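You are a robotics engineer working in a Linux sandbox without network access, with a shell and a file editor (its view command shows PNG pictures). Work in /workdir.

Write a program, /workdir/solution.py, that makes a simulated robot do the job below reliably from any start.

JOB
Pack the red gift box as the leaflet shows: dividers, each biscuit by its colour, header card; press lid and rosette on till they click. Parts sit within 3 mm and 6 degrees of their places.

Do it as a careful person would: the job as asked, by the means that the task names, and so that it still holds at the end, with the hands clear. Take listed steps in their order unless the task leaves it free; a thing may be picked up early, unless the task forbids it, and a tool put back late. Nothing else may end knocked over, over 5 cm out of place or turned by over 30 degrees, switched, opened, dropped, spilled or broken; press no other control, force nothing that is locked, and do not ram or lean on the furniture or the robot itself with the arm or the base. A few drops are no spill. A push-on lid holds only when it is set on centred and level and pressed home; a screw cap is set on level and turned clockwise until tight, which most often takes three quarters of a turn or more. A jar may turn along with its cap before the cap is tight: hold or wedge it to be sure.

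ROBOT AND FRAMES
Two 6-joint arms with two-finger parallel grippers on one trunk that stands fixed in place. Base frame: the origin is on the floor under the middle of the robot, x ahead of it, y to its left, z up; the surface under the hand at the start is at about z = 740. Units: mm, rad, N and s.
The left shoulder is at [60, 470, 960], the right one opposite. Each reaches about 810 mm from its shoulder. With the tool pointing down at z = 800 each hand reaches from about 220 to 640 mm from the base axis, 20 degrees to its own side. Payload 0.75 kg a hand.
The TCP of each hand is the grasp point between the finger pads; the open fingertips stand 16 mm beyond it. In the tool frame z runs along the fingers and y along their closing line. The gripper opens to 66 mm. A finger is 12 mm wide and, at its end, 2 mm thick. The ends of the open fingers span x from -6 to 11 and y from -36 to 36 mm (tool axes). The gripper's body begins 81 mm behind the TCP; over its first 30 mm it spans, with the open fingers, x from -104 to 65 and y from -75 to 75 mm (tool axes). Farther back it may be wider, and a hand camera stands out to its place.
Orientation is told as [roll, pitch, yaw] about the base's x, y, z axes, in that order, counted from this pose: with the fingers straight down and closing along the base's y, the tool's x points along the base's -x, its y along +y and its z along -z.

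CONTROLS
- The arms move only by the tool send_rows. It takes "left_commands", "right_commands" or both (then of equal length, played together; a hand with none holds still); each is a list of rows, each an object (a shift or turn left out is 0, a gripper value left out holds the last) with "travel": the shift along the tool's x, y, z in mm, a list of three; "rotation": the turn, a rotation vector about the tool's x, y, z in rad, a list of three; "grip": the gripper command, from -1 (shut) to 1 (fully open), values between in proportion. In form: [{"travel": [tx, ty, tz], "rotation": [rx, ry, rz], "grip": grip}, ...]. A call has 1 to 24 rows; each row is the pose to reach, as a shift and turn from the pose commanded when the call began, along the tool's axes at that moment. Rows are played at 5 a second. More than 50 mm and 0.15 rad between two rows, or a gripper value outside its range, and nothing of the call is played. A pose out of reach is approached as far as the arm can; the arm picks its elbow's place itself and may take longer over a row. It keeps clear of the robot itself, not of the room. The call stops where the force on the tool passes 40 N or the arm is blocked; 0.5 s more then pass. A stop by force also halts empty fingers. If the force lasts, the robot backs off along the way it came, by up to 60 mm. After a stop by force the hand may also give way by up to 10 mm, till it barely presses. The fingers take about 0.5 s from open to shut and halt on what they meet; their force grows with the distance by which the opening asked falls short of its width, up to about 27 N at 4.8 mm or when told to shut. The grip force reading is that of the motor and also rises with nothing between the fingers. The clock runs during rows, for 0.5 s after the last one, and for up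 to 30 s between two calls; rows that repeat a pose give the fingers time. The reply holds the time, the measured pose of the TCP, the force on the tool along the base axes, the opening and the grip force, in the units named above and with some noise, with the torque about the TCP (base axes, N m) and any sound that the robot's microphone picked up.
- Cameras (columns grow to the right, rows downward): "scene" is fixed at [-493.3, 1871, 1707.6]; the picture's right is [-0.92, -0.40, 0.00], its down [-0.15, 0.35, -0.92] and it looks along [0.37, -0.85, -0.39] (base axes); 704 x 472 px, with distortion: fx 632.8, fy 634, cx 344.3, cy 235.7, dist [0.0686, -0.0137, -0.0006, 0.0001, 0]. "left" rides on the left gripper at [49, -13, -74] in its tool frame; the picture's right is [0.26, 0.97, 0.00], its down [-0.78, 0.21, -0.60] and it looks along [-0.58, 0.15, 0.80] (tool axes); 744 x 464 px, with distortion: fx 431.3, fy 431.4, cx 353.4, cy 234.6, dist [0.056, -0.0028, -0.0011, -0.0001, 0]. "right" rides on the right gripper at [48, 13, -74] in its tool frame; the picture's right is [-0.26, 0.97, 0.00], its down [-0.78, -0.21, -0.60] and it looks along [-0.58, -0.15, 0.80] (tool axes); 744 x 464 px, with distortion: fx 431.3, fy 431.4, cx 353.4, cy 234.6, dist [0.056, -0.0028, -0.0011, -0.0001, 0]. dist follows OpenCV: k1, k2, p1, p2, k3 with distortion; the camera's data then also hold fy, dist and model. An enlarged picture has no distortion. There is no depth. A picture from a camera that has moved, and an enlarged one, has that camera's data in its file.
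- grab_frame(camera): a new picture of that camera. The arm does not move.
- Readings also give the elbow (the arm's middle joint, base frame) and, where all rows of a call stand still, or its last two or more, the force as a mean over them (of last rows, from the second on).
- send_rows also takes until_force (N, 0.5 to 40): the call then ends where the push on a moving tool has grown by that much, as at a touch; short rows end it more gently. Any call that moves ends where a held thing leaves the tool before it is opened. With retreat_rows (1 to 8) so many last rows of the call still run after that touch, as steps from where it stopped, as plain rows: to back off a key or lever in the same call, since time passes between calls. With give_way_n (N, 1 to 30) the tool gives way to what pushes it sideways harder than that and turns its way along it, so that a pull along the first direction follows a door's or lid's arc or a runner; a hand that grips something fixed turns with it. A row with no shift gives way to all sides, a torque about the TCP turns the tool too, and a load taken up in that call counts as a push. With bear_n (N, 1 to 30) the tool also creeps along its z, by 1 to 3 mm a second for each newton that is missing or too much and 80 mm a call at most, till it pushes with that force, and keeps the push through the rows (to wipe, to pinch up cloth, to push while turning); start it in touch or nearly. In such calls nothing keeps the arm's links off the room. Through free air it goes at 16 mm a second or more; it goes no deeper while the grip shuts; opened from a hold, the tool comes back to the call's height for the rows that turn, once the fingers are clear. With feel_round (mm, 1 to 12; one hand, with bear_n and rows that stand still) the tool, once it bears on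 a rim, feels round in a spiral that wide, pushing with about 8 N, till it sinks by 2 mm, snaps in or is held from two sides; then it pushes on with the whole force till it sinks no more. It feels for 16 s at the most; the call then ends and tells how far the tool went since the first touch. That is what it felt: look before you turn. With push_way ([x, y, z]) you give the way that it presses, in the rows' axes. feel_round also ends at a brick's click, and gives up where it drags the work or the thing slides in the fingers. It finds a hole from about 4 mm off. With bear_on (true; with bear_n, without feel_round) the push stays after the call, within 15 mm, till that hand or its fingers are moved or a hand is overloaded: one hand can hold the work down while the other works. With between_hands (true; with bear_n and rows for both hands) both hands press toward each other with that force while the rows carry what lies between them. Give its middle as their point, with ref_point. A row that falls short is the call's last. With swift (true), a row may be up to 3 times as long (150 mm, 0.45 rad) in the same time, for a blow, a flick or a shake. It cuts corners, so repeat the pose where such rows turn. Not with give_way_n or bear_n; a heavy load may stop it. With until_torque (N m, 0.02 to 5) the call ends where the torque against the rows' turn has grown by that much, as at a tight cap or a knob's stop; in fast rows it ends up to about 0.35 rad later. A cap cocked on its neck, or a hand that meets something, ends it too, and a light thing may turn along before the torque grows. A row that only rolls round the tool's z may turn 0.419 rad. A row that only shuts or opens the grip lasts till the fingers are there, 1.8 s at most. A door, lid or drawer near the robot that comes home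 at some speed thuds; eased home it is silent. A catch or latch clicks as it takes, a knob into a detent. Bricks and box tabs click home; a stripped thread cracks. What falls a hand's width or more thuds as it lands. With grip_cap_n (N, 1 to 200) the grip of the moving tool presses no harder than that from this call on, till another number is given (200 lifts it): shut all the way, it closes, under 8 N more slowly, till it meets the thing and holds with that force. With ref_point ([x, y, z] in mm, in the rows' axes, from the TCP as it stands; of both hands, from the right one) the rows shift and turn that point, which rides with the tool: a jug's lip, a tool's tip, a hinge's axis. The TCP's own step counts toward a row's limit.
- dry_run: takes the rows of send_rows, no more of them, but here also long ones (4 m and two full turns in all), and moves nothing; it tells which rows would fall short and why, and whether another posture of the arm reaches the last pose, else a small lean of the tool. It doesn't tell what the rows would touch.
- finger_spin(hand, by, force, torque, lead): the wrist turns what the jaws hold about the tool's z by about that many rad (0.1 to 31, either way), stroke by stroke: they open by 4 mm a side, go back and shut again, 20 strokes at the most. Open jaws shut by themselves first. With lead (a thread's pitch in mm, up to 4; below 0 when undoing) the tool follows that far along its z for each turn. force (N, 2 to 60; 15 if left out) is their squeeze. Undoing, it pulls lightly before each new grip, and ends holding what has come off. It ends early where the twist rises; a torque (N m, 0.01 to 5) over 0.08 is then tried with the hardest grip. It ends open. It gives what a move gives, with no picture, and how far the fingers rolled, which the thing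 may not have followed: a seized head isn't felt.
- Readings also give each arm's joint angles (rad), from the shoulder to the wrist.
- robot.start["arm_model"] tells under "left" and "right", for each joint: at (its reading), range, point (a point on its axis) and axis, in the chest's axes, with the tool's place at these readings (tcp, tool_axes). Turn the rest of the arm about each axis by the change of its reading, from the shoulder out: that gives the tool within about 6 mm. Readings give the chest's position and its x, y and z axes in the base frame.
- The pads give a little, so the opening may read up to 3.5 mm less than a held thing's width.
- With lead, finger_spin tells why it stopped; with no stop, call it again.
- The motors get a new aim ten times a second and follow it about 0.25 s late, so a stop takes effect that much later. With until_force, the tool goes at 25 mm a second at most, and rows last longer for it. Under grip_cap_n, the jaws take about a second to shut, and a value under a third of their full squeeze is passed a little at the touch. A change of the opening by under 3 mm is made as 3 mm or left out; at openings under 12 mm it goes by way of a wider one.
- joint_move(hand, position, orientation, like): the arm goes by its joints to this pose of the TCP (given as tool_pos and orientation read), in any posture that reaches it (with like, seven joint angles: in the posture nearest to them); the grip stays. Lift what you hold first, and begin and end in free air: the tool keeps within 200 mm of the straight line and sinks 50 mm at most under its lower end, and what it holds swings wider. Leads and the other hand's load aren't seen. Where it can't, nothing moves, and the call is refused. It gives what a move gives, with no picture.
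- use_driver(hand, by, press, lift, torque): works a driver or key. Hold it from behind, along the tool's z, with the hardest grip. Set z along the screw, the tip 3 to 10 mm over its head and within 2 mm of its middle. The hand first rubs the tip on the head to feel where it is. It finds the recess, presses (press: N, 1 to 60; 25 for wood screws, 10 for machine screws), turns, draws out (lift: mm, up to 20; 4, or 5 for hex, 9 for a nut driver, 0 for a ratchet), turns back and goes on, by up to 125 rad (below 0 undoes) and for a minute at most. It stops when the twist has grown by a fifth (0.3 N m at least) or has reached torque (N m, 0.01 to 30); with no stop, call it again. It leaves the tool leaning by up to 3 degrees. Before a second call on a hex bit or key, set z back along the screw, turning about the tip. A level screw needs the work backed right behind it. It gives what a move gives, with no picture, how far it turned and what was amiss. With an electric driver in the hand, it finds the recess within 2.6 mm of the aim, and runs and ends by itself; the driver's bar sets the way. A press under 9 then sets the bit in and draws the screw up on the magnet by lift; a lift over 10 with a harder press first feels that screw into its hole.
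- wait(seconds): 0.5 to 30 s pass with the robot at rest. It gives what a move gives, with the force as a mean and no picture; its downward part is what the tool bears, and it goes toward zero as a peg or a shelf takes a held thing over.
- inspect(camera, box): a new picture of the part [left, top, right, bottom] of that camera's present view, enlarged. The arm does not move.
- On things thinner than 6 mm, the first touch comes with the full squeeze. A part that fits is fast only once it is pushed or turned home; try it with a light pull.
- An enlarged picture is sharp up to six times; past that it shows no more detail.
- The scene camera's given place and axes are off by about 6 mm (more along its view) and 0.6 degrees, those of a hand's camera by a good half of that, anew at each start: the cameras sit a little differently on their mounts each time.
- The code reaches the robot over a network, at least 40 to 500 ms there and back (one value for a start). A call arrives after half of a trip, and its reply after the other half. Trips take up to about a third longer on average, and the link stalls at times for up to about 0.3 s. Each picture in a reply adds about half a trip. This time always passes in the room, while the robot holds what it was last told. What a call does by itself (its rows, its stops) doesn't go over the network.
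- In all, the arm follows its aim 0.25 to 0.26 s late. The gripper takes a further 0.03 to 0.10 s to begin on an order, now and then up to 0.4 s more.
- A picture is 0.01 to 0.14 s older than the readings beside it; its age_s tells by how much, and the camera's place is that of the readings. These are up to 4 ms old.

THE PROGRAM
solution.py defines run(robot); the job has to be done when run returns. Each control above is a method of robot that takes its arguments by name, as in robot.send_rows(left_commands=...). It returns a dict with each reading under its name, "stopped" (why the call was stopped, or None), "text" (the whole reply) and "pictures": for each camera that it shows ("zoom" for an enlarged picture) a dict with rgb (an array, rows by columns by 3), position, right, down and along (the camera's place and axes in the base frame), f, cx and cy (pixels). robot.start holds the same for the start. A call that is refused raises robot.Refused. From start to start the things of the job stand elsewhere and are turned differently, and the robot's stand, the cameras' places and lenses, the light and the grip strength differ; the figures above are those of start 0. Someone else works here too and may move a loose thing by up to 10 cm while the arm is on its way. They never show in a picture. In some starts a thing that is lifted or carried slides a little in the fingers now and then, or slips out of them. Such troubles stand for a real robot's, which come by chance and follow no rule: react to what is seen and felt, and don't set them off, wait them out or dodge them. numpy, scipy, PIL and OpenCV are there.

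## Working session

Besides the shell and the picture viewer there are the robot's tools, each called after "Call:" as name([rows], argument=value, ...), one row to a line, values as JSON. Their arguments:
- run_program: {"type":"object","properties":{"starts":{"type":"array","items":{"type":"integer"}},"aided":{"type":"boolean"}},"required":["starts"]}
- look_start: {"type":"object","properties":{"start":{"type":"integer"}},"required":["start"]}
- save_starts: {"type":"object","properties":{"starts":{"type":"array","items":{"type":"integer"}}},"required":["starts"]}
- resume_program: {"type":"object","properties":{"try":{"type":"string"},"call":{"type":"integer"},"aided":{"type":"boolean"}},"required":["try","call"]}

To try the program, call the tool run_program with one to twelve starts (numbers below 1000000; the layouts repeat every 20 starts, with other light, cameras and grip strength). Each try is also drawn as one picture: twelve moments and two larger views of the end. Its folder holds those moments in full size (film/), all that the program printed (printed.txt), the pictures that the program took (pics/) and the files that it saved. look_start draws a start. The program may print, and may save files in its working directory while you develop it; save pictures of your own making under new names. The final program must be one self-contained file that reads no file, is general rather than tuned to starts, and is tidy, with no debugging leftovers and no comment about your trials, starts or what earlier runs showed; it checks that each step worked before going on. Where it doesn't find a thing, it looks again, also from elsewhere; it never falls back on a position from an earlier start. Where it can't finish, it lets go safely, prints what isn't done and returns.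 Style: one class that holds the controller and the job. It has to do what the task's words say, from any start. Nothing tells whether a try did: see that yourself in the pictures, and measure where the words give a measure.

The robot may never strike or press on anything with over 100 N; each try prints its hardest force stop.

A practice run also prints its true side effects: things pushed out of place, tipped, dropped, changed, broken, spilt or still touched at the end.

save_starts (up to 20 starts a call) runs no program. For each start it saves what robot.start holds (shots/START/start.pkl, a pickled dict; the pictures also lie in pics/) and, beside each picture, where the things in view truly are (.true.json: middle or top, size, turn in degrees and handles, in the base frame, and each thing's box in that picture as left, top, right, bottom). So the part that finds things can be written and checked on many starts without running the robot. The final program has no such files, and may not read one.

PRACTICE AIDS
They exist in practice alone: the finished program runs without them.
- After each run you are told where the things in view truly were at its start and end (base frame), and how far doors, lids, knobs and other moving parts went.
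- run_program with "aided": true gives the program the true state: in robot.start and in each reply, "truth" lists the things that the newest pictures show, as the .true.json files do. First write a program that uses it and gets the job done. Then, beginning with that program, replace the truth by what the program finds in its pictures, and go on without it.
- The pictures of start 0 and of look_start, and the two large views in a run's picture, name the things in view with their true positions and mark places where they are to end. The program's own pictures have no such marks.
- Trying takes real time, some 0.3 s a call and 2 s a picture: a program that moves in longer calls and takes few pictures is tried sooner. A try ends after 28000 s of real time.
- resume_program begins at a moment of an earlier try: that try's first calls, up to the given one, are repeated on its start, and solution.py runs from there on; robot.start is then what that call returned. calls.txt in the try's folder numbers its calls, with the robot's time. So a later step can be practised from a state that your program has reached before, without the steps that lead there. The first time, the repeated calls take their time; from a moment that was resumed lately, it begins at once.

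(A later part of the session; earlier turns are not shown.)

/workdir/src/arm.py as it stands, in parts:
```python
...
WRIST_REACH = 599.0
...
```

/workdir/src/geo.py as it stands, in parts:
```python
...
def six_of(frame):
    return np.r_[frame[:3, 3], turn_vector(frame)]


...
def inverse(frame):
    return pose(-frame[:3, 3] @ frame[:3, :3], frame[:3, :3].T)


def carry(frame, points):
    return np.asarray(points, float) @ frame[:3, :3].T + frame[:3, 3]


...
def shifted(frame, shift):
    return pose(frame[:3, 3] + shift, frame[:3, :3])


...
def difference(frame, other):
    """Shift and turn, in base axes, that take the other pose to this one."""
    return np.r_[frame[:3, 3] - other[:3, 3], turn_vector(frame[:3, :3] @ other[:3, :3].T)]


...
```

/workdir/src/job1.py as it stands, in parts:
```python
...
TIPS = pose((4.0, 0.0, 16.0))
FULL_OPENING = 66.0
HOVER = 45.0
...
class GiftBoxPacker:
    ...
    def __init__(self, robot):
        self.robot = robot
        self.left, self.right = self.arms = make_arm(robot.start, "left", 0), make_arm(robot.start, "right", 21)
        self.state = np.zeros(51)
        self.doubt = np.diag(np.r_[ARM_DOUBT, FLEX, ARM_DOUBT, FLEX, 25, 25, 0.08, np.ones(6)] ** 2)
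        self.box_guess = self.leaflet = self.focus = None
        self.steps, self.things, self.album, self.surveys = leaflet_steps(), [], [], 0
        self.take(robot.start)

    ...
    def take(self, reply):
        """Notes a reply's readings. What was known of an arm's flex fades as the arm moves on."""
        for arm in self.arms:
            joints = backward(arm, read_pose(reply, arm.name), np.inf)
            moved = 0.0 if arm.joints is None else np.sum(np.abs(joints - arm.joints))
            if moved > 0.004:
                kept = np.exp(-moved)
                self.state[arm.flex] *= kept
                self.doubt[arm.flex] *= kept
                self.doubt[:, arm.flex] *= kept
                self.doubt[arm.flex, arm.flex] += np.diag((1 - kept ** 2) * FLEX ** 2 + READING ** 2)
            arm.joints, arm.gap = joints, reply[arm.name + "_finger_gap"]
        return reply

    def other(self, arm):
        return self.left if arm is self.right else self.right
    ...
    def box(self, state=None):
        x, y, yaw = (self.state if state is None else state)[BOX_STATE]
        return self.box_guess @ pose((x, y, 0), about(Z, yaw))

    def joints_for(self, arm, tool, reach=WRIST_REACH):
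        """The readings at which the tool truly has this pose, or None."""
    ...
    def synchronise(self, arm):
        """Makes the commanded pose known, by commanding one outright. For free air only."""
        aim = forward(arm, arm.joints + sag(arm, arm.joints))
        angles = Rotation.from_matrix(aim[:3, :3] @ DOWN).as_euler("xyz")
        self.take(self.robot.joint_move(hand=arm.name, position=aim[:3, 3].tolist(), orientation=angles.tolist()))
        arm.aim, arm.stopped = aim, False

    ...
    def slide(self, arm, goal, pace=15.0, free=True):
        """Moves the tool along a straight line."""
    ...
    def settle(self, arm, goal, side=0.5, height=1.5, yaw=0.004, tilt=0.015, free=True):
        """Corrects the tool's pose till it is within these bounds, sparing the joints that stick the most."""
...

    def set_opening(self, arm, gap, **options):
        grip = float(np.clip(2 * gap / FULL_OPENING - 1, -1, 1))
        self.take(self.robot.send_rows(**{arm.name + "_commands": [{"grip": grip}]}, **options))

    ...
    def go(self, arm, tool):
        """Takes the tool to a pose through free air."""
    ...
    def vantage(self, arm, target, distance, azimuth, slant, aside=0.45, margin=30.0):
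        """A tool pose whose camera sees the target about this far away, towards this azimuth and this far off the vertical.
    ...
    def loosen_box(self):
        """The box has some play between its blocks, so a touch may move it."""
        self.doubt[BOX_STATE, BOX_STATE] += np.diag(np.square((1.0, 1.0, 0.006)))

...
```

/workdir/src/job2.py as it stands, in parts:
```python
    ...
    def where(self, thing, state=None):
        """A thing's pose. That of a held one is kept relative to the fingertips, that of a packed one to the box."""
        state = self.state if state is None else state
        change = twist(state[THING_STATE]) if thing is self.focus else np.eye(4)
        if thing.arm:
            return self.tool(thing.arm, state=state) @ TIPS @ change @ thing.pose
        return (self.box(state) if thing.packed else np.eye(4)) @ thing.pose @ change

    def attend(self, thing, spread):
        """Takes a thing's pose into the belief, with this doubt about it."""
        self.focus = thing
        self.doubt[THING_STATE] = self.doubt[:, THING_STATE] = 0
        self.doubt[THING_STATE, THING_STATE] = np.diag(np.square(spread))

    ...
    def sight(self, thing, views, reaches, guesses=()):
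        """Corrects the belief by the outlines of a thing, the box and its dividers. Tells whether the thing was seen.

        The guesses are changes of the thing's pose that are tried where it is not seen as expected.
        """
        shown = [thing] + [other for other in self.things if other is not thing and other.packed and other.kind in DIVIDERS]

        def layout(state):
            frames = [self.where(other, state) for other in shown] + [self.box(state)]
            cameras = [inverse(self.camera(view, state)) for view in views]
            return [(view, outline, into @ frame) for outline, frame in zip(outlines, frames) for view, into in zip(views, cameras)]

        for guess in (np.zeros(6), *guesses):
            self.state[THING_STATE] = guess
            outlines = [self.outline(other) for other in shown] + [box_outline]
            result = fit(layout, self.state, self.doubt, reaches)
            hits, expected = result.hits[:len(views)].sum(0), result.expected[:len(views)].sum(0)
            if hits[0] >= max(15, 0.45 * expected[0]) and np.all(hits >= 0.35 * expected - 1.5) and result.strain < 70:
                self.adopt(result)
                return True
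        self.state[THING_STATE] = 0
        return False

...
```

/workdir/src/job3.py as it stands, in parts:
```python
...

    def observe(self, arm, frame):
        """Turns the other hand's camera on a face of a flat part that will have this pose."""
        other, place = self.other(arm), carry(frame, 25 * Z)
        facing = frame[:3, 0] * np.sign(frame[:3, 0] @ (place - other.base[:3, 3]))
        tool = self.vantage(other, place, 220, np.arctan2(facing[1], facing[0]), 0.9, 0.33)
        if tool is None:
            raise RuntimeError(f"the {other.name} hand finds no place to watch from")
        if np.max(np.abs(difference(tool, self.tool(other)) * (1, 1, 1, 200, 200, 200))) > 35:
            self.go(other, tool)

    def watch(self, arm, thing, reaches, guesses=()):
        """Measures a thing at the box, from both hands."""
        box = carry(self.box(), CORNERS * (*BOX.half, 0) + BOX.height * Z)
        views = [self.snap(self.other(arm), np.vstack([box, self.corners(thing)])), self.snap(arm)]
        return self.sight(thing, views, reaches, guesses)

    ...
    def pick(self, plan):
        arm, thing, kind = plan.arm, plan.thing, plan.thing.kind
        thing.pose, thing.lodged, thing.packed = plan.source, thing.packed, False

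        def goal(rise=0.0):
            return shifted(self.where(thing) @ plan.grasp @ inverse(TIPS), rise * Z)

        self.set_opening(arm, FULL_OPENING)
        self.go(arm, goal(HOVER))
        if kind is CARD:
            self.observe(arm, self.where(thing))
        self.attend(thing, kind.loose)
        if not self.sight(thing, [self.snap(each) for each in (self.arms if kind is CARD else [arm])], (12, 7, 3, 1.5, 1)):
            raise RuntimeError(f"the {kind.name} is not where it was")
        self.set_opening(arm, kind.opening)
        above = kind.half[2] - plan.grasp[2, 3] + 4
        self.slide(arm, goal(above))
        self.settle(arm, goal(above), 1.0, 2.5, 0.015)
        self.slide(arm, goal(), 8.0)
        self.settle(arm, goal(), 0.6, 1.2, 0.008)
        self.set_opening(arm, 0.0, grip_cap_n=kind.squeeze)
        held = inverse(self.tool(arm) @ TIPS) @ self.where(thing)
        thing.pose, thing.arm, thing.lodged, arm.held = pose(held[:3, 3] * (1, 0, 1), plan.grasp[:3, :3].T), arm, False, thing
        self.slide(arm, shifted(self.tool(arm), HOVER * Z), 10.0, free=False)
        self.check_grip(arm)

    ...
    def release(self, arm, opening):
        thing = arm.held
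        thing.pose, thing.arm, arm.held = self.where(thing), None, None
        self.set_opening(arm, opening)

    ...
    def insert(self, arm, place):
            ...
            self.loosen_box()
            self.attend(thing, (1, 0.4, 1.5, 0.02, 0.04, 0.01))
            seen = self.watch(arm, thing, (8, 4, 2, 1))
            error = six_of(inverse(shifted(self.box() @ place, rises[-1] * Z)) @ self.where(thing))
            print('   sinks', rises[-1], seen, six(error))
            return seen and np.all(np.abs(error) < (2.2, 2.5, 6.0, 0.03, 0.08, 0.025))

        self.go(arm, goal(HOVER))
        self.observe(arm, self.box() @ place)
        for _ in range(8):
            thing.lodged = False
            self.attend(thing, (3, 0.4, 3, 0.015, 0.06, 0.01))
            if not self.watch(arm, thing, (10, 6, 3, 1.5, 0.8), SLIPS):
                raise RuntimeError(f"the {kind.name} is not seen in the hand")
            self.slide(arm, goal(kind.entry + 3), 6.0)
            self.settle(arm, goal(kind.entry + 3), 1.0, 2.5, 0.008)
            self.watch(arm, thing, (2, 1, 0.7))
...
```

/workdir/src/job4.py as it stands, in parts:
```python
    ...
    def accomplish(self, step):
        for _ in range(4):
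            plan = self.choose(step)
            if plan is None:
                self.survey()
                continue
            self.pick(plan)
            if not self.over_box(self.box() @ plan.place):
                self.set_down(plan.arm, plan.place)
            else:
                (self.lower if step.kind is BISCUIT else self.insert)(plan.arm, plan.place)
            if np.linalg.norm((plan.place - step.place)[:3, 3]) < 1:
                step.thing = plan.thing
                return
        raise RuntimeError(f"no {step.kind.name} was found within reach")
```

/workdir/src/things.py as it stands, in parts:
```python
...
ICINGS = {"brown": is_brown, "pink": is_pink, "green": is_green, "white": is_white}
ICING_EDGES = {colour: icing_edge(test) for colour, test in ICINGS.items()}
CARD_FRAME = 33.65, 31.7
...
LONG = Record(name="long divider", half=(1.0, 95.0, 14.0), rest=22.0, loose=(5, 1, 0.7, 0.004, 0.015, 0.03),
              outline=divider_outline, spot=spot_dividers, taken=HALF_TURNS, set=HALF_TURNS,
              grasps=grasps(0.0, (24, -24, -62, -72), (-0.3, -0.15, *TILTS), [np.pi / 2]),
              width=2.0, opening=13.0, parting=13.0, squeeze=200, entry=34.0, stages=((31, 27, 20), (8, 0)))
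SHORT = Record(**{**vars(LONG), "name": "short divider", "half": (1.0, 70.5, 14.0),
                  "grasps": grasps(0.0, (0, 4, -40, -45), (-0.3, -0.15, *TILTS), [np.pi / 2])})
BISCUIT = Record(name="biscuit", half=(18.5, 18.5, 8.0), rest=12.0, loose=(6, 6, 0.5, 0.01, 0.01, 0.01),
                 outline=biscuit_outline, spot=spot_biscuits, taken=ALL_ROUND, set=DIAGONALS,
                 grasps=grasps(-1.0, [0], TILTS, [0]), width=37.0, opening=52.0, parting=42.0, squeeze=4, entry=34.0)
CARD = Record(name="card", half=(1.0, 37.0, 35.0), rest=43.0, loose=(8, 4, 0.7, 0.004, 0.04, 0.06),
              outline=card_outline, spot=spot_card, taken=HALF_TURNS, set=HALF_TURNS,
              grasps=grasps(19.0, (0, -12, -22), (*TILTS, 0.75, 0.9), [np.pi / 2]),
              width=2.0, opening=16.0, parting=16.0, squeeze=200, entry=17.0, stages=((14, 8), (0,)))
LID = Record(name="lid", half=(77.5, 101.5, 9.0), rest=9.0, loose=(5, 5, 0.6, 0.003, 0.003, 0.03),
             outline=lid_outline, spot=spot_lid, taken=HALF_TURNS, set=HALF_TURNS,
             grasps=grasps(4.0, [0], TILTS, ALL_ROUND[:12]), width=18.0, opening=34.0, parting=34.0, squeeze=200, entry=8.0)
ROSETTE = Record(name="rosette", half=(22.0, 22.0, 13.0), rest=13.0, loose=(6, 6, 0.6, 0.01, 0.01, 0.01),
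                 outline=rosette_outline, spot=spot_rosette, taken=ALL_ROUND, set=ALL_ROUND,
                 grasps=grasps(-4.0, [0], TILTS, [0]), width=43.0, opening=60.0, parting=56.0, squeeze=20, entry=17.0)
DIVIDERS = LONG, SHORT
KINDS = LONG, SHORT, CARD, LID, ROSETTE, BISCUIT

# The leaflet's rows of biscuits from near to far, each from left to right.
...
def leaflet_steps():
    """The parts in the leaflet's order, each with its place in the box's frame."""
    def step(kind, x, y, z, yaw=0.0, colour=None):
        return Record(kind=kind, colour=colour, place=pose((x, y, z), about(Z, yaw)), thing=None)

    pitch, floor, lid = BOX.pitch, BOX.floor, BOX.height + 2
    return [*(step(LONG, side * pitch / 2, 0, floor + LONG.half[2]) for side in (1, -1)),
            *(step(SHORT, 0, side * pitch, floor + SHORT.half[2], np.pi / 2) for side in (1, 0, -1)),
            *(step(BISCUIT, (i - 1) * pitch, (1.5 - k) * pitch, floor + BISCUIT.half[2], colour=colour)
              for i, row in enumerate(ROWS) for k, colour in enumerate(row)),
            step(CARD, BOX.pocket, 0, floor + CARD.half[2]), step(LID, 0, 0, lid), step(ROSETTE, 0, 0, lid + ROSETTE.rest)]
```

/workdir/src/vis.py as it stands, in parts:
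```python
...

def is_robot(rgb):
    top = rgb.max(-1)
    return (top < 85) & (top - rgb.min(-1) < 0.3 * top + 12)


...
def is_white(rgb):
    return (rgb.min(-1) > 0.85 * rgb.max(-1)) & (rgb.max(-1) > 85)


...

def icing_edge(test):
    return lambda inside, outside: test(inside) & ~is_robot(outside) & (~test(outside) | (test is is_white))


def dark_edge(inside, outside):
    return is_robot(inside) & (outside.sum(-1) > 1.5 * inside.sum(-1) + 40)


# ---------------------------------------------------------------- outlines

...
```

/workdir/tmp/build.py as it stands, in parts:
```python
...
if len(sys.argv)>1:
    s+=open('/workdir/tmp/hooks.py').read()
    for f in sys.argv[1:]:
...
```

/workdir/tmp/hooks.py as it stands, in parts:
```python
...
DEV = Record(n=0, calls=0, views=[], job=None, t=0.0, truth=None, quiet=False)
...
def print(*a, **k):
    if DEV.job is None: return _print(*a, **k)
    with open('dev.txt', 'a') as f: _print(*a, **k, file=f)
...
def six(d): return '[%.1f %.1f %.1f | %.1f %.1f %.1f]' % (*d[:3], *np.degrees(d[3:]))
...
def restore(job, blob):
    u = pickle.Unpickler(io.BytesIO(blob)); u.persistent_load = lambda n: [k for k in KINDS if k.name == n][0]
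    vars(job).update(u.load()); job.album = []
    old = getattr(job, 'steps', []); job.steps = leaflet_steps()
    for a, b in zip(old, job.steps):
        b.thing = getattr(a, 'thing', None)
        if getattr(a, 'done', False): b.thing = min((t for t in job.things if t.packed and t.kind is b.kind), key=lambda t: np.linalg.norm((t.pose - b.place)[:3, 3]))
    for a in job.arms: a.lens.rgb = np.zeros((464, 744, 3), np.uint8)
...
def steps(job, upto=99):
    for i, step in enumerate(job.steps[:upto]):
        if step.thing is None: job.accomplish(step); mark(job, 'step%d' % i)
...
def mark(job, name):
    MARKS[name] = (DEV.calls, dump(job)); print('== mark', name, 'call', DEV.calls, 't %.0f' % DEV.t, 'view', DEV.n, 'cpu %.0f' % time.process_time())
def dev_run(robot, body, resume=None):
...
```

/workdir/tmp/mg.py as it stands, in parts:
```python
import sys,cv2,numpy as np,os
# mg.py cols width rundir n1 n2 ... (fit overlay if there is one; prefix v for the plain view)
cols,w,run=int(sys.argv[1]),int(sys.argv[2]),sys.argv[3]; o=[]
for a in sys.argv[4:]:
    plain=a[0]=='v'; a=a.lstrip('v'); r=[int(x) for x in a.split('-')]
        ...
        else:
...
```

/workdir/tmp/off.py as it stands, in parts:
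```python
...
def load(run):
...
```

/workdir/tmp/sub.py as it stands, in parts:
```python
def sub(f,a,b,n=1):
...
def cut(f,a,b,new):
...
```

Call:
resume_program(try="026_start3", call=586)

```text
start 3: the program ran to its end; ended at 1050 s after 30 calls; force stops 0; side effects: gift lid is still touched; picture: runs/027_start3/film.png
truly, at the start (base frame, mm): long divider middle [364.0, -350.0, 762.0], turned -90.0 degrees; long divider middle [396.0, -350.0, 762.0], turned -90.0 degrees; short divider middle [268.0, -350.0, 762.0], turned -90.0 degrees; short divider middle [300.0, -350.0, 762.0], turned -90.0 degrees; short divider middle [332.0, -350.0, 762.0], turned -90.0 degrees; iced biscuit middle [381.0, 205.0, 752.0], turned -128.0 degrees; iced biscuit middle [339.0, 63.0, 752.0], turned -33.0 degrees; iced biscuit middle [326.0, 128.0, 752.0], turned -16.0 degrees; iced biscuit middle [303.0, 262.0, 752.0], turned 45.0 degrees; iced biscuit middle [394.0, 142.0, 752.0], turned 37.0 degrees; iced biscuit middle [369.0, 270.0, 752.0], turned 174.0 degrees; iced biscuit middle [316.0, 193.0, 752.0], turned -35.0 degrees; iced biscuit middle [457.0, 152.0, 752.0], turned -82.0 degrees; iced biscuit middle [448.0, 216.0, 752.0], turned 138.0 degrees; iced biscuit middle [403.0, 72.0, 752.0], turned -102.0 degrees; iced biscuit middle [469.0, 84.0, 752.0], turned -110.0 degrees
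truly, at the end (base frame, mm): long divider middle [467.0, -103.0, 758.0], turned -90.0 degrees; long divider middle [419.0, -103.0, 758.0], turned -90.0 degrees; short divider middle [443.0, -151.0, 758.0], turned -180.0 degrees; short divider middle [443.0, -55.0, 758.0], turned -179.0 degrees; short divider middle [443.0, -103.0, 758.0], turned -180.0 degrees; iced biscuit middle [396.0, -33.0, 752.0], turned -128.0 degrees; iced biscuit middle [394.0, -80.0, 752.0], turned -48.0 degrees; iced biscuit middle [397.0, -128.0, 752.0], turned 61.0 degrees; iced biscuit middle [394.0, -176.0, 752.0], turned 16.0 degrees; iced biscuit middle [394.0, 142.0, 752.0], turned 37.0 degrees; iced biscuit middle [369.0, 270.0, 752.0], turned 174.0 degrees; iced biscuit middle [316.0, 193.0, 752.0], turned -35.0 degrees; iced biscuit middle [457.0, 152.0, 752.0], turned -82.0 degrees; iced biscuit middle [443.0, -80.0, 752.0], turned 138.0 degrees; iced biscuit middle [403.0, 72.0, 752.0], turned -102.0 degrees; iced biscuit middle [469.0, 84.0, 752.0], turned -110.0 degrees
```

```bash
cd /workdir && cat runs/027_start3/dev.txt; python tmp/mg.py 3 620 027_start3 0 1 v2 v8 v10 v16
```

```text
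   sight True v0 100/188 rest 159/332 s15 48% in box [-0.4 -0.6 55.9 | -0.4 0.8 0.5] 
   slide True [0.6 -0.3 -0.0 | 0.0 0.0 -0.1] [ 6.  6. -1.] gap 16.7 call 590
   settle 3 True [0.4 0.2 0.2 | 0.1 -0.1 0.1]
   sight True v2 108/181 rest 167/331 s15 52% in box [0.4 0.5 50.5 | 0.3 -0.2 -0.0] 
   settle 0 True [0.3 0.4 0.4 | 0.3 -0.2 -0.0]
   slide True [-0.6 0.1 -1.0 | -0.2 0.3 -0.0] [-10.  -8.  -2.] gap 16.7 call 596
   sight True v4 120/151 rest 135/266 s8 68% in box [-0.6 -0.5 43.8 | 0.1 -0.2 0.3] 
   slide True [0.8 0.4 -0.1 | -0.1 -0.1 -0.1] [ 4.  3. -2.] gap 16.7 call 599
   sight True v6 124/189 rest 169/334 s9 61% in box [-0.1 -0.4 39.2 | -0.2 0.1 0.5] 
   slide True [0.2 -0.1 2.8 | 0.1 -0.1 0.2] [6. 6. 3.] gap 16.7 call 602
   sight True v8 88/125 rest 129/241 s9 66% in box [0.0 -1.1 38.1 | 0.4 -0.5 0.6] 
== mark lidon call 604 t 1035 view 10 cpu 4
8 t: 1038.9 | left_tool_pos: [343.8, 52.3, 928.2] | left_orientation: [-0.08, -0.655, -0.864] | left_f ['t: 1038.9'] [ 4.  4. 12.] [0.9 -0.5 -1.2 | 0.7 -0.9 0.7] 16.7
   sight True v10 93/143 rest 152/294 s11 63% in box [0.3 -0.3 37.9 | 0.3 -0.4 0.6] 
   call 608 send_rows stopped: None | right joints allow a turn about the tool's z of: [2.443, -3.491] heard: snap
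15 t: 1042.4 | left_tool_pos: [343.9, 52.3, 928.4] | left_orientation: [-0.08, -0.655, -0.864] | left_f ['t: 1042.4', 'heard: snap'] [-4. -3. 18.] [0.3 -0.7 -2.4 | 0.4 -0.5 0.5] 16.7
   sight True v12 100/128 rest 122/227 s6 76% in box [-0.1 -1.5 36.7 | 0.3 -0.5 0.6] 
22 t: 1045.8 | left_tool_pos: [344.0, 52.3, 928.5] | left_orientation: [-0.08, -0.656, -0.864] | left_f ['t: 1045.8'] [-7. -6. 24.] [0.0 -1.6 -2.6 | 0.4 -0.6 0.5] 16.7
   sight True v14 102/134 rest 139/268 s1 74% in box [-0.0 -1.5 36.7 | 0.4 -0.4 0.6] 
30 t: 1049.3 | left_tool_pos: [344.0, 52.3, 928.7] | left_orientation: [-0.08, -0.656, -0.864] | left_f ['t: 1049.3'] [-14. -13.  34.] [0.8 -1.3 -3.8 | 0.6 -0.7 0.5] 16.7
   sight True v16 68/137 rest 150/291 s5 42% in box [0.6 -0.9 35.4 | 1.4 -0.1 0.6] 
calls 616 views 18 cpu 6
```

View /workdir/tmp/a.jpg

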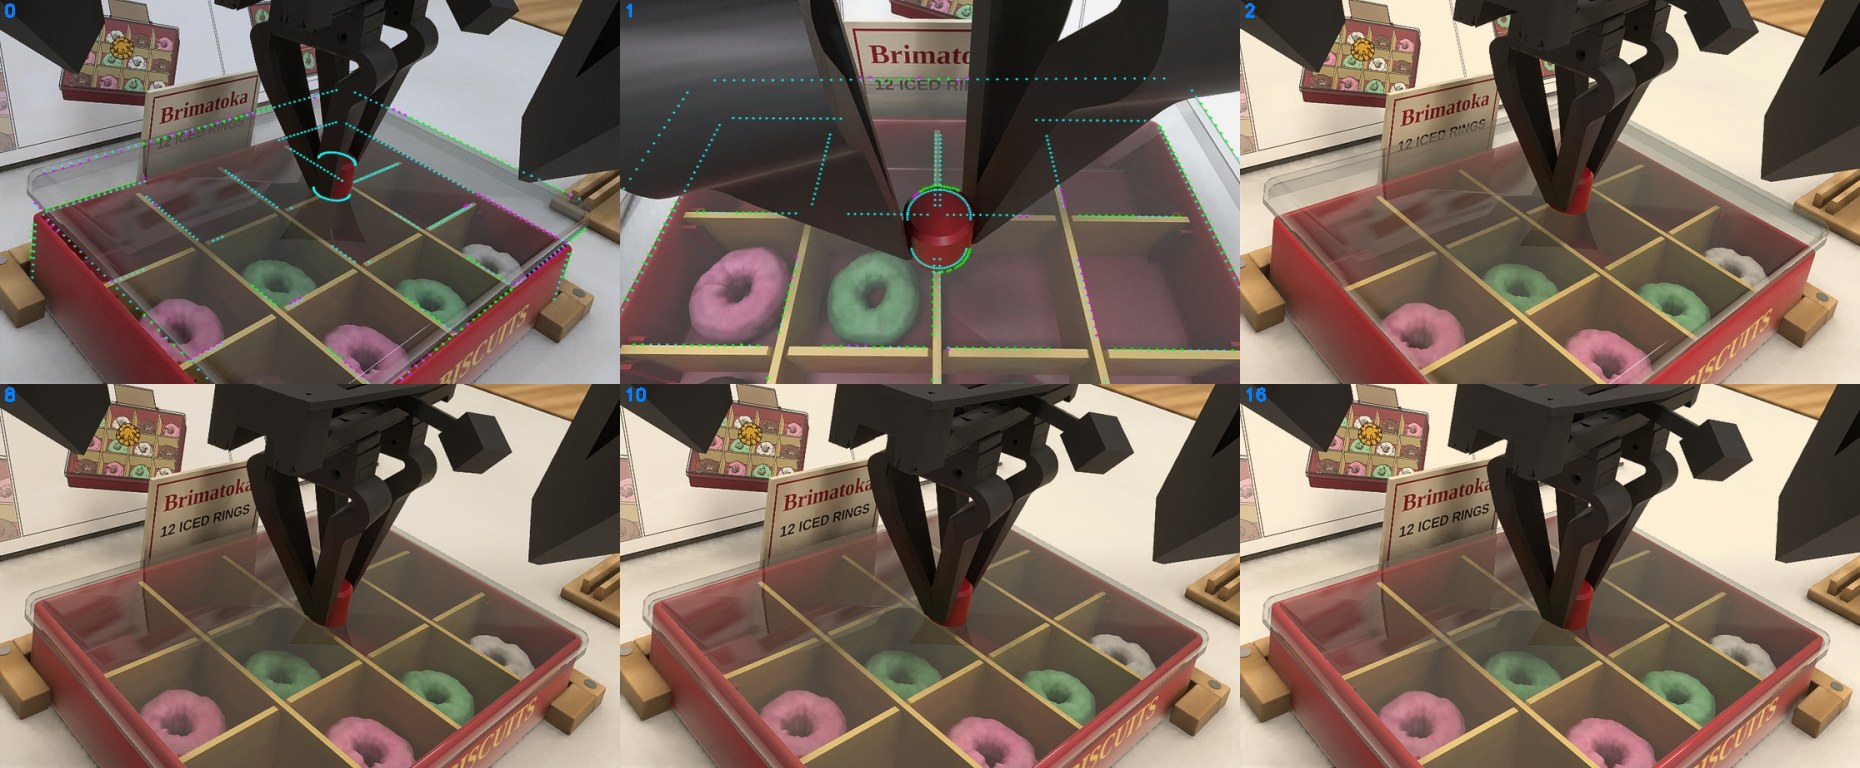

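```bash
cd /workdir && cat > tmp/e.py <<'E'
exec(open('/workdir/tmp/sub.py').read())
T,V,J1,J2,J3,J4='src/things.py','src/vis.py','src/job1.py','src/job2.py','src/job3.py','src/job4.py'
sub(T,'BOX.height + 2','BOX.height + 1')
sub(V,'''def icing_edge(test):
    return lambda inside, outside: test(inside) & ~is_robot(outside) & (~test(outside) | (test is is_white))
''','''def icing_edge(test):
    return lambda inside, outside: test(inside) & ~is_robot(outside) & ~test(outside)


def white_edge(inside, outside):
    """In the box, white takes on some of its colours."""
    tinted = (paleness(inside) > 0.6) & (paleness(inside) > paleness(outside) + 0.2)
    return (is_white(inside) | tinted) & ~is_robot(inside) & ~is_robot(outside)
''')
sub(V,'''def is_robot(rgb):''','''def paleness(rgb):
    return rgb.min(-1) / (rgb.max(-1) + 1.0)


def is_robot(rgb):''')
sub(V,'(rgb.min(-1) > 0.85 * rgb.max(-1)) & (rgb.max(-1) > 85)','(paleness(rgb) > 0.84) & (rgb.max(-1) > 85)')
sub(T,'{colour: icing_edge(test) for colour, test in ICINGS.items()}','{colour: white_edge if test is is_white else icing_edge(test) for colour, test in ICINGS.items()}')
sub(J1,'''        self.steps, self.things, self.album, self.surveys = leaflet_steps(), [], [], 0
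''','''        self.steps, self.things, self.album = leaflet_steps(), [], []
        self.surveys = self.clicks = 0
''')
sub(J1,'''            arm.joints, arm.gap = joints, reply[arm.name + "_finger_gap"]
''','''            arm.joints, arm.gap = joints, reply[arm.name + "_finger_gap"]
        sounds = reply.get("text", "").partition("heard:")[2]
        self.clicks += "snap" in sounds or "click" in sounds
''')
sub(J1,'''    def set_opening(self''','''    def withdraw(self, arm, height=HOVER):
        """Takes the hand straight up, also from a touch after which its commanded pose is not known."""
        if not arm.stopped:
            goal = shifted(self.tool(arm), height * Z)
            if self.joints_for(arm, goal, WRIST_REACH + 3) is not None and self.slide(arm, goal, 10.0, free=False):
                return
        rows = [{"travel": (rise * self.tool(arm)[2, :3]).tolist()} for rise in np.linspace(0, height + 8, 7)[1:]]
        self.take(self.robot.send_rows(**{arm.name + "_commands": rows}))
        self.synchronise(arm)

    def set_opening(self''')
sub(J2,'''other.packed and other.kind in DIVIDERS]

        def layout''','''other.packed and other.kind is not BISCUIT]

        def layout''')
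sub(J2,'the outlines of a thing, the box and its dividers','the outlines of a thing, the box and its fittings')
sub('tmp/hooks.py',"vars(job).update(u.load()); job.album = []","job.clicks = 0; vars(job).update(u.load()); job.album = []")
cut(J3,'    def observe(self','    def watch(','''    def observe(self, arm, kind, frame):
        """Turns the other hand's camera on a part that will have this pose; on a face, if the part is flat."""
        other, place = self.other(arm), carry(frame, (0 if kind is LID else 15 if kind is ROSETTE else 25) * Z)
        facing = place - other.base[:3, 3]
        if kind in FLAT:
            facing = frame[:3, 0] * np.sign(frame[:3, 0] @ facing)
        tool = self.vantage(other, place, 280 if kind is LID else 220, np.arctan2(facing[1], facing[0]), 0.9, 0.33)
        if tool is None:
            raise RuntimeError(f"the {other.name} hand finds no place to watch from")
        if np.max(np.abs(difference(tool, self.tool(other)) * (1, 1, 1, 200, 200, 200))) > 35:
            self.go(other, tool)

''')
sub(J3,'self.observe(arm, self.where(thing))','self.observe(arm, kind, self.where(thing))')
sub(J3,'self.observe(arm, self.box() @ place)','self.observe(arm, kind, self.box() @ place)')
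sub(T,'DIVIDERS = LONG, SHORT\n','DIVIDERS = LONG, SHORT\nFLAT = LONG, SHORT, CARD\n')
open(J3,'a').write('''
    def press(self, arm):
        """Pushes straight down, harder and harder. Tells whether something clicked."""
        clicks, arm.stopped = self.clicks, True
        for force in (14, 20, 26, 31):
            way = (-self.tool(arm)[2, :3]).tolist()
            self.take(self.robot.send_rows(**{arm.name + "_commands": [{}] * 10}, bear_n=force, push_way=way))
            print('   press', force, six(six_of(inverse(self.box()) @ self.where(arm.held))), DEV.last[arm.name + '_ft_force'])
            if self.clicks > clicks:
                return True
        return False

    def press_on(self, arm, place):
        """Sets the lid or the rosette on and presses it home."""
        thing, kind = arm.held, arm.held.kind

        def goal(rise=0.0):
            return shifted(self.box() @ place @ inverse(TIPS @ thing.pose), rise * Z)

        self.go(arm, goal(HOVER))
        self.observe(arm, kind, self.box() @ place)
        for _ in range(5):
            self.slide(arm, goal(kind.entry + 10))
            self.attend(thing, (2, 0.4, 2, 0.02, 0.04, 0.02))
            if not self.watch(arm, thing, (8, 5, 3, 1.5, 0.8)):
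                raise RuntimeError(f"the {kind.name} is not seen in the hand")
            self.slide(arm, goal(kind.entry + 3), 6.0)
            self.settle(arm, goal(kind.entry + 3), 1.0, 2.5, 0.008, 0.01)
            self.watch(arm, thing, (2, 1, 0.7))
            self.settle(arm, goal(kind.entry + 3), 0.6, 2.5, 0.006, 0.01)
            for rise in (kind.entry - 3, kind.entry / 2 - 3, -4):
                self.slide(arm, goal(rise), 2.5, free=False)
            self.loosen_box()
            self.attend(thing, (1, 0.4, 1.5, 0.02, 0.04, 0.01))
            self.watch(arm, thing, (6, 3, 1.5, 1))
            if self.press(arm):
                break
            self.withdraw(arm, kind.entry + 10)
        else:
            raise RuntimeError(f"the {kind.name} does not click home")
        self.release(arm, kind.parting)
        print('   released', six(difference(self.tool(arm), goal() if 0 else self.box())))
        self.withdraw(arm)
        thing.pose, thing.packed = place, True
        self.attend(thing, (1, 1, 1, 0.003, 0.003, 0.006))
        self.loosen_box()
        self.set_opening(arm, FULL_OPENING, grip_cap_n=200)
        self.watch(arm, thing, (6, 3, 1.5, 0.8))
''')
sub(J4,'(self.lower if step.kind is BISCUIT else self.insert)','(self.lower if step.kind is BISCUIT else self.insert if step.kind in FLAT else self.press_on)')
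E
python tmp/e.py; cat > tmp/exp9.py <<'E'
def body(job):
    arm = job.right; thing = arm.held
    job.press_on(arm, job.steps[18].place); job.steps[18].thing = thing; mark(job, 'lid')
    job.accomplish(job.steps[19])
def run(robot): dev_run(robot, body, ('026_start3','lidover'))
E
python tmp/build.py tmp/exp9.py
```

```text
1640 lines
```

Call:
resume_program(try="026_start3", call=586)

```text
start 3: the program ran to its end; ended at 1286 s after 154 calls; force stops 0; side effects: none; picture: runs/028_start3/film.png
truly, at the start (base frame, mm): long divider middle [364.0, -350.0, 762.0], turned -90.0 degrees; long divider middle [396.0, -350.0, 762.0], turned -90.0 degrees; short divider middle [268.0, -350.0, 762.0], turned -90.0 degrees; short divider middle [300.0, -350.0, 762.0], turned -90.0 degrees; short divider middle [332.0, -350.0, 762.0], turned -90.0 degrees; iced biscuit middle [381.0, 205.0, 752.0], turned -128.0 degrees; iced biscuit middle [339.0, 63.0, 752.0], turned -33.0 degrees; iced biscuit middle [326.0, 128.0, 752.0], turned -16.0 degrees; iced biscuit middle [303.0, 262.0, 752.0], turned 45.0 degrees; iced biscuit middle [394.0, 142.0, 752.0], turned 37.0 degrees; iced biscuit middle [369.0, 270.0, 752.0], turned 174.0 degrees; iced biscuit middle [316.0, 193.0, 752.0], turned -35.0 degrees; iced biscuit middle [457.0, 152.0, 752.0], turned -82.0 degrees; iced biscuit middle [448.0, 216.0, 752.0], turned 138.0 degrees; iced biscuit middle [403.0, 72.0, 752.0], turned -102.0 degrees; iced biscuit middle [469.0, 84.0, 752.0], turned -110.0 degrees
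truly, at the end (base frame, mm): long divider middle [467.0, -103.0, 758.0], turned -90.0 degrees; long divider middle [419.0, -104.0, 758.0], turned -90.0 degrees; short divider middle [443.0, -152.0, 758.0], turned -179.0 degrees; short divider middle [443.0, -56.0, 758.0], turned -179.0 degrees; short divider middle [443.0, -103.0, 758.0], turned -179.0 degrees; iced biscuit middle [396.0, -34.0, 752.0], turned -128.0 degrees; iced biscuit middle [394.0, -80.0, 752.0], turned -48.0 degrees; iced biscuit middle [397.0, -129.0, 752.0], turned 61.0 degrees; iced biscuit middle [395.0, -177.0, 752.0], turned 16.0 degrees; iced biscuit middle [394.0, 142.0, 752.0], turned 37.0 degrees; iced biscuit middle [369.0, 270.0, 752.0], turned 174.0 degrees; iced biscuit middle [316.0, 193.0, 752.0], turned -35.0 degrees; iced biscuit middle [457.0, 152.0, 752.0], turned -82.0 degrees; iced biscuit middle [443.0, -80.0, 752.0], turned 138.0 degrees; iced biscuit middle [403.0, 72.0, 752.0], turned -102.0 degrees; iced biscuit middle [469.0, 84.0, 752.0], turned -110.0 degrees
EXC RuntimeError('no rosette was found within reach')
```

```bash
cd /workdir && cat runs/028_start3/dev.txt
```

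```text
   slide True [-1.5 -0.1 0.1 | -0.4 0.4 0.0] [-10.  -9.  -3.] gap 16.7 call 589
   sight True v0 129/174 rest 366/544 s8 64% in box [-1.8 -0.7 56.2 | -0.2 0.8 -0.6] 
   slide True [-1.0 -1.4 -2.9 | -0.3 0.1 -0.1] [ 1.  2. -4.] gap 16.7 call 592
   settle 2 True [0.9 0.8 2.0 | 0.4 -0.3 -0.3]
   sight True v2 123/178 rest 371/506 s19 65% in box [1.1 1.5 51.6 | 0.5 -0.1 -0.3] 
   settle 2 True [-0.3 0.5 -0.4 | 0.3 -0.2 -0.1]
   slide True [-0.0 -0.6 -2.5 | -0.2 0.1 0.1] [-7. -6. -3.] gap 16.7 call 599
   slide True [-0.0 -0.3 -0.2 | -0.2 0.2 -0.0] [-10. -10.  -2.] gap 16.7 call 600
   slide True [0.8 0.4 3.5 | 0.2 -0.1 -0.0] [-5. -6.  4.] gap 16.7 call 601
   sight True v4 90/134 rest 264/363 s9 64% in box [0.3 -0.1 37.8 | -0.0 -0.1 -0.2] 
   call 604 send_rows stopped: None | right joints allow a turn about the tool's z of: [2.443, -3.491] heard: snap
   press 14 [2.7 1.4 36.7 | 0.3 -0.8 -0.2] [-6.8, -7.0, 13.4]
   released [6.1 1.7 56.4 | -23.2 177.7 0.4]
   sight True v6 185/221 rest 430/613 s10 79% in box [-0.1 -0.3 36.8 | 0.1 0.0 -0.0] 
== mark lid call 610 t 1048 view 8 cpu 4
box [ 444.04 -101.5 ] leaflet [154.23 -29.01] -0
long (420 -102 0) long (468 -101 0) short(444 -101 -90) short(444 -54 -90) short(444 -149 -90) pink(395 -78 45) brown(397 -32 -45) green(397 -125 135) card(531 -101 0) lid(444 -102 0) pink(445 -28 45) white(396 -173 45) green(444 -79 -45) card(283 -103 0) roset(285 -482 0) brown(460 154 0) brown(473 85 0) pink(396 145 0) green(372 274 0) white(404 78 0) white(317 198 0)
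box [ 443.89 -101.5 ] leaflet [154.38 -29.01] -0
long (420 -102 0) long (468 -101 0) short(444 -101 -90) short(444 -54 -90) short(444 -149 -90) pink(395 -78 45) brown(396 -32 -45) green(396 -125 135) card(531 -101 0) lid(444 -102 0) pink(445 -28 45) white(396 -173 45) green(444 -79 -45) card(283 -100 0) card(281 -482 -21) green(371 272 0) brown(460 152 0) pink(396 142 0) brown(472 85 0) white(318 193 0) white(404 76 0)
box [ 443.99 -101.53] leaflet [154.29 -28.97] -0
long (420 -102 0) long (468 -102 0) short(444 -102 -90) short(444 -54 -90) short(444 -149 -90) pink(395 -78 45) brown(397 -32 -45) green(396 -125 135) card(531 -101 0) lid(444 -102 0) pink(445 -28 45) white(396 -173 45) green(444 -79 -45) card(283 -102 0) roset(285 -482 0) brown(460 156 0) pink(395 145 0) green(372 274 0) brown(473 88 0) white(318 198 0) white(404 78 0) card(281 -482 -21)
box [ 443.98 -101.61] leaflet [154.29 -28.92] -0
long (420 -102 0) long (468 -102 0) short(444 -102 -90) short(444 -54 -90) short(444 -149 -90) pink(395 -78 45) brown(397 -32 -45) green(396 -125 135) card(531 -101 0) lid(444 -102 0) pink(445 -28 45) white(396 -173 45) green(444 -79 -45) card(283 -102 0) roset(285 -482 0) brown(460 154 0) brown(472 86 0) green(372 274 0) pink(396 145 0) white(404 78 0) white(317 198 0) card(281 -482 -21)
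  dev_run:1629
  body:1638
  accomplish:1525
 RuntimeError('no rosette was found within reach')
calls 740 views 62 cpu 42
```

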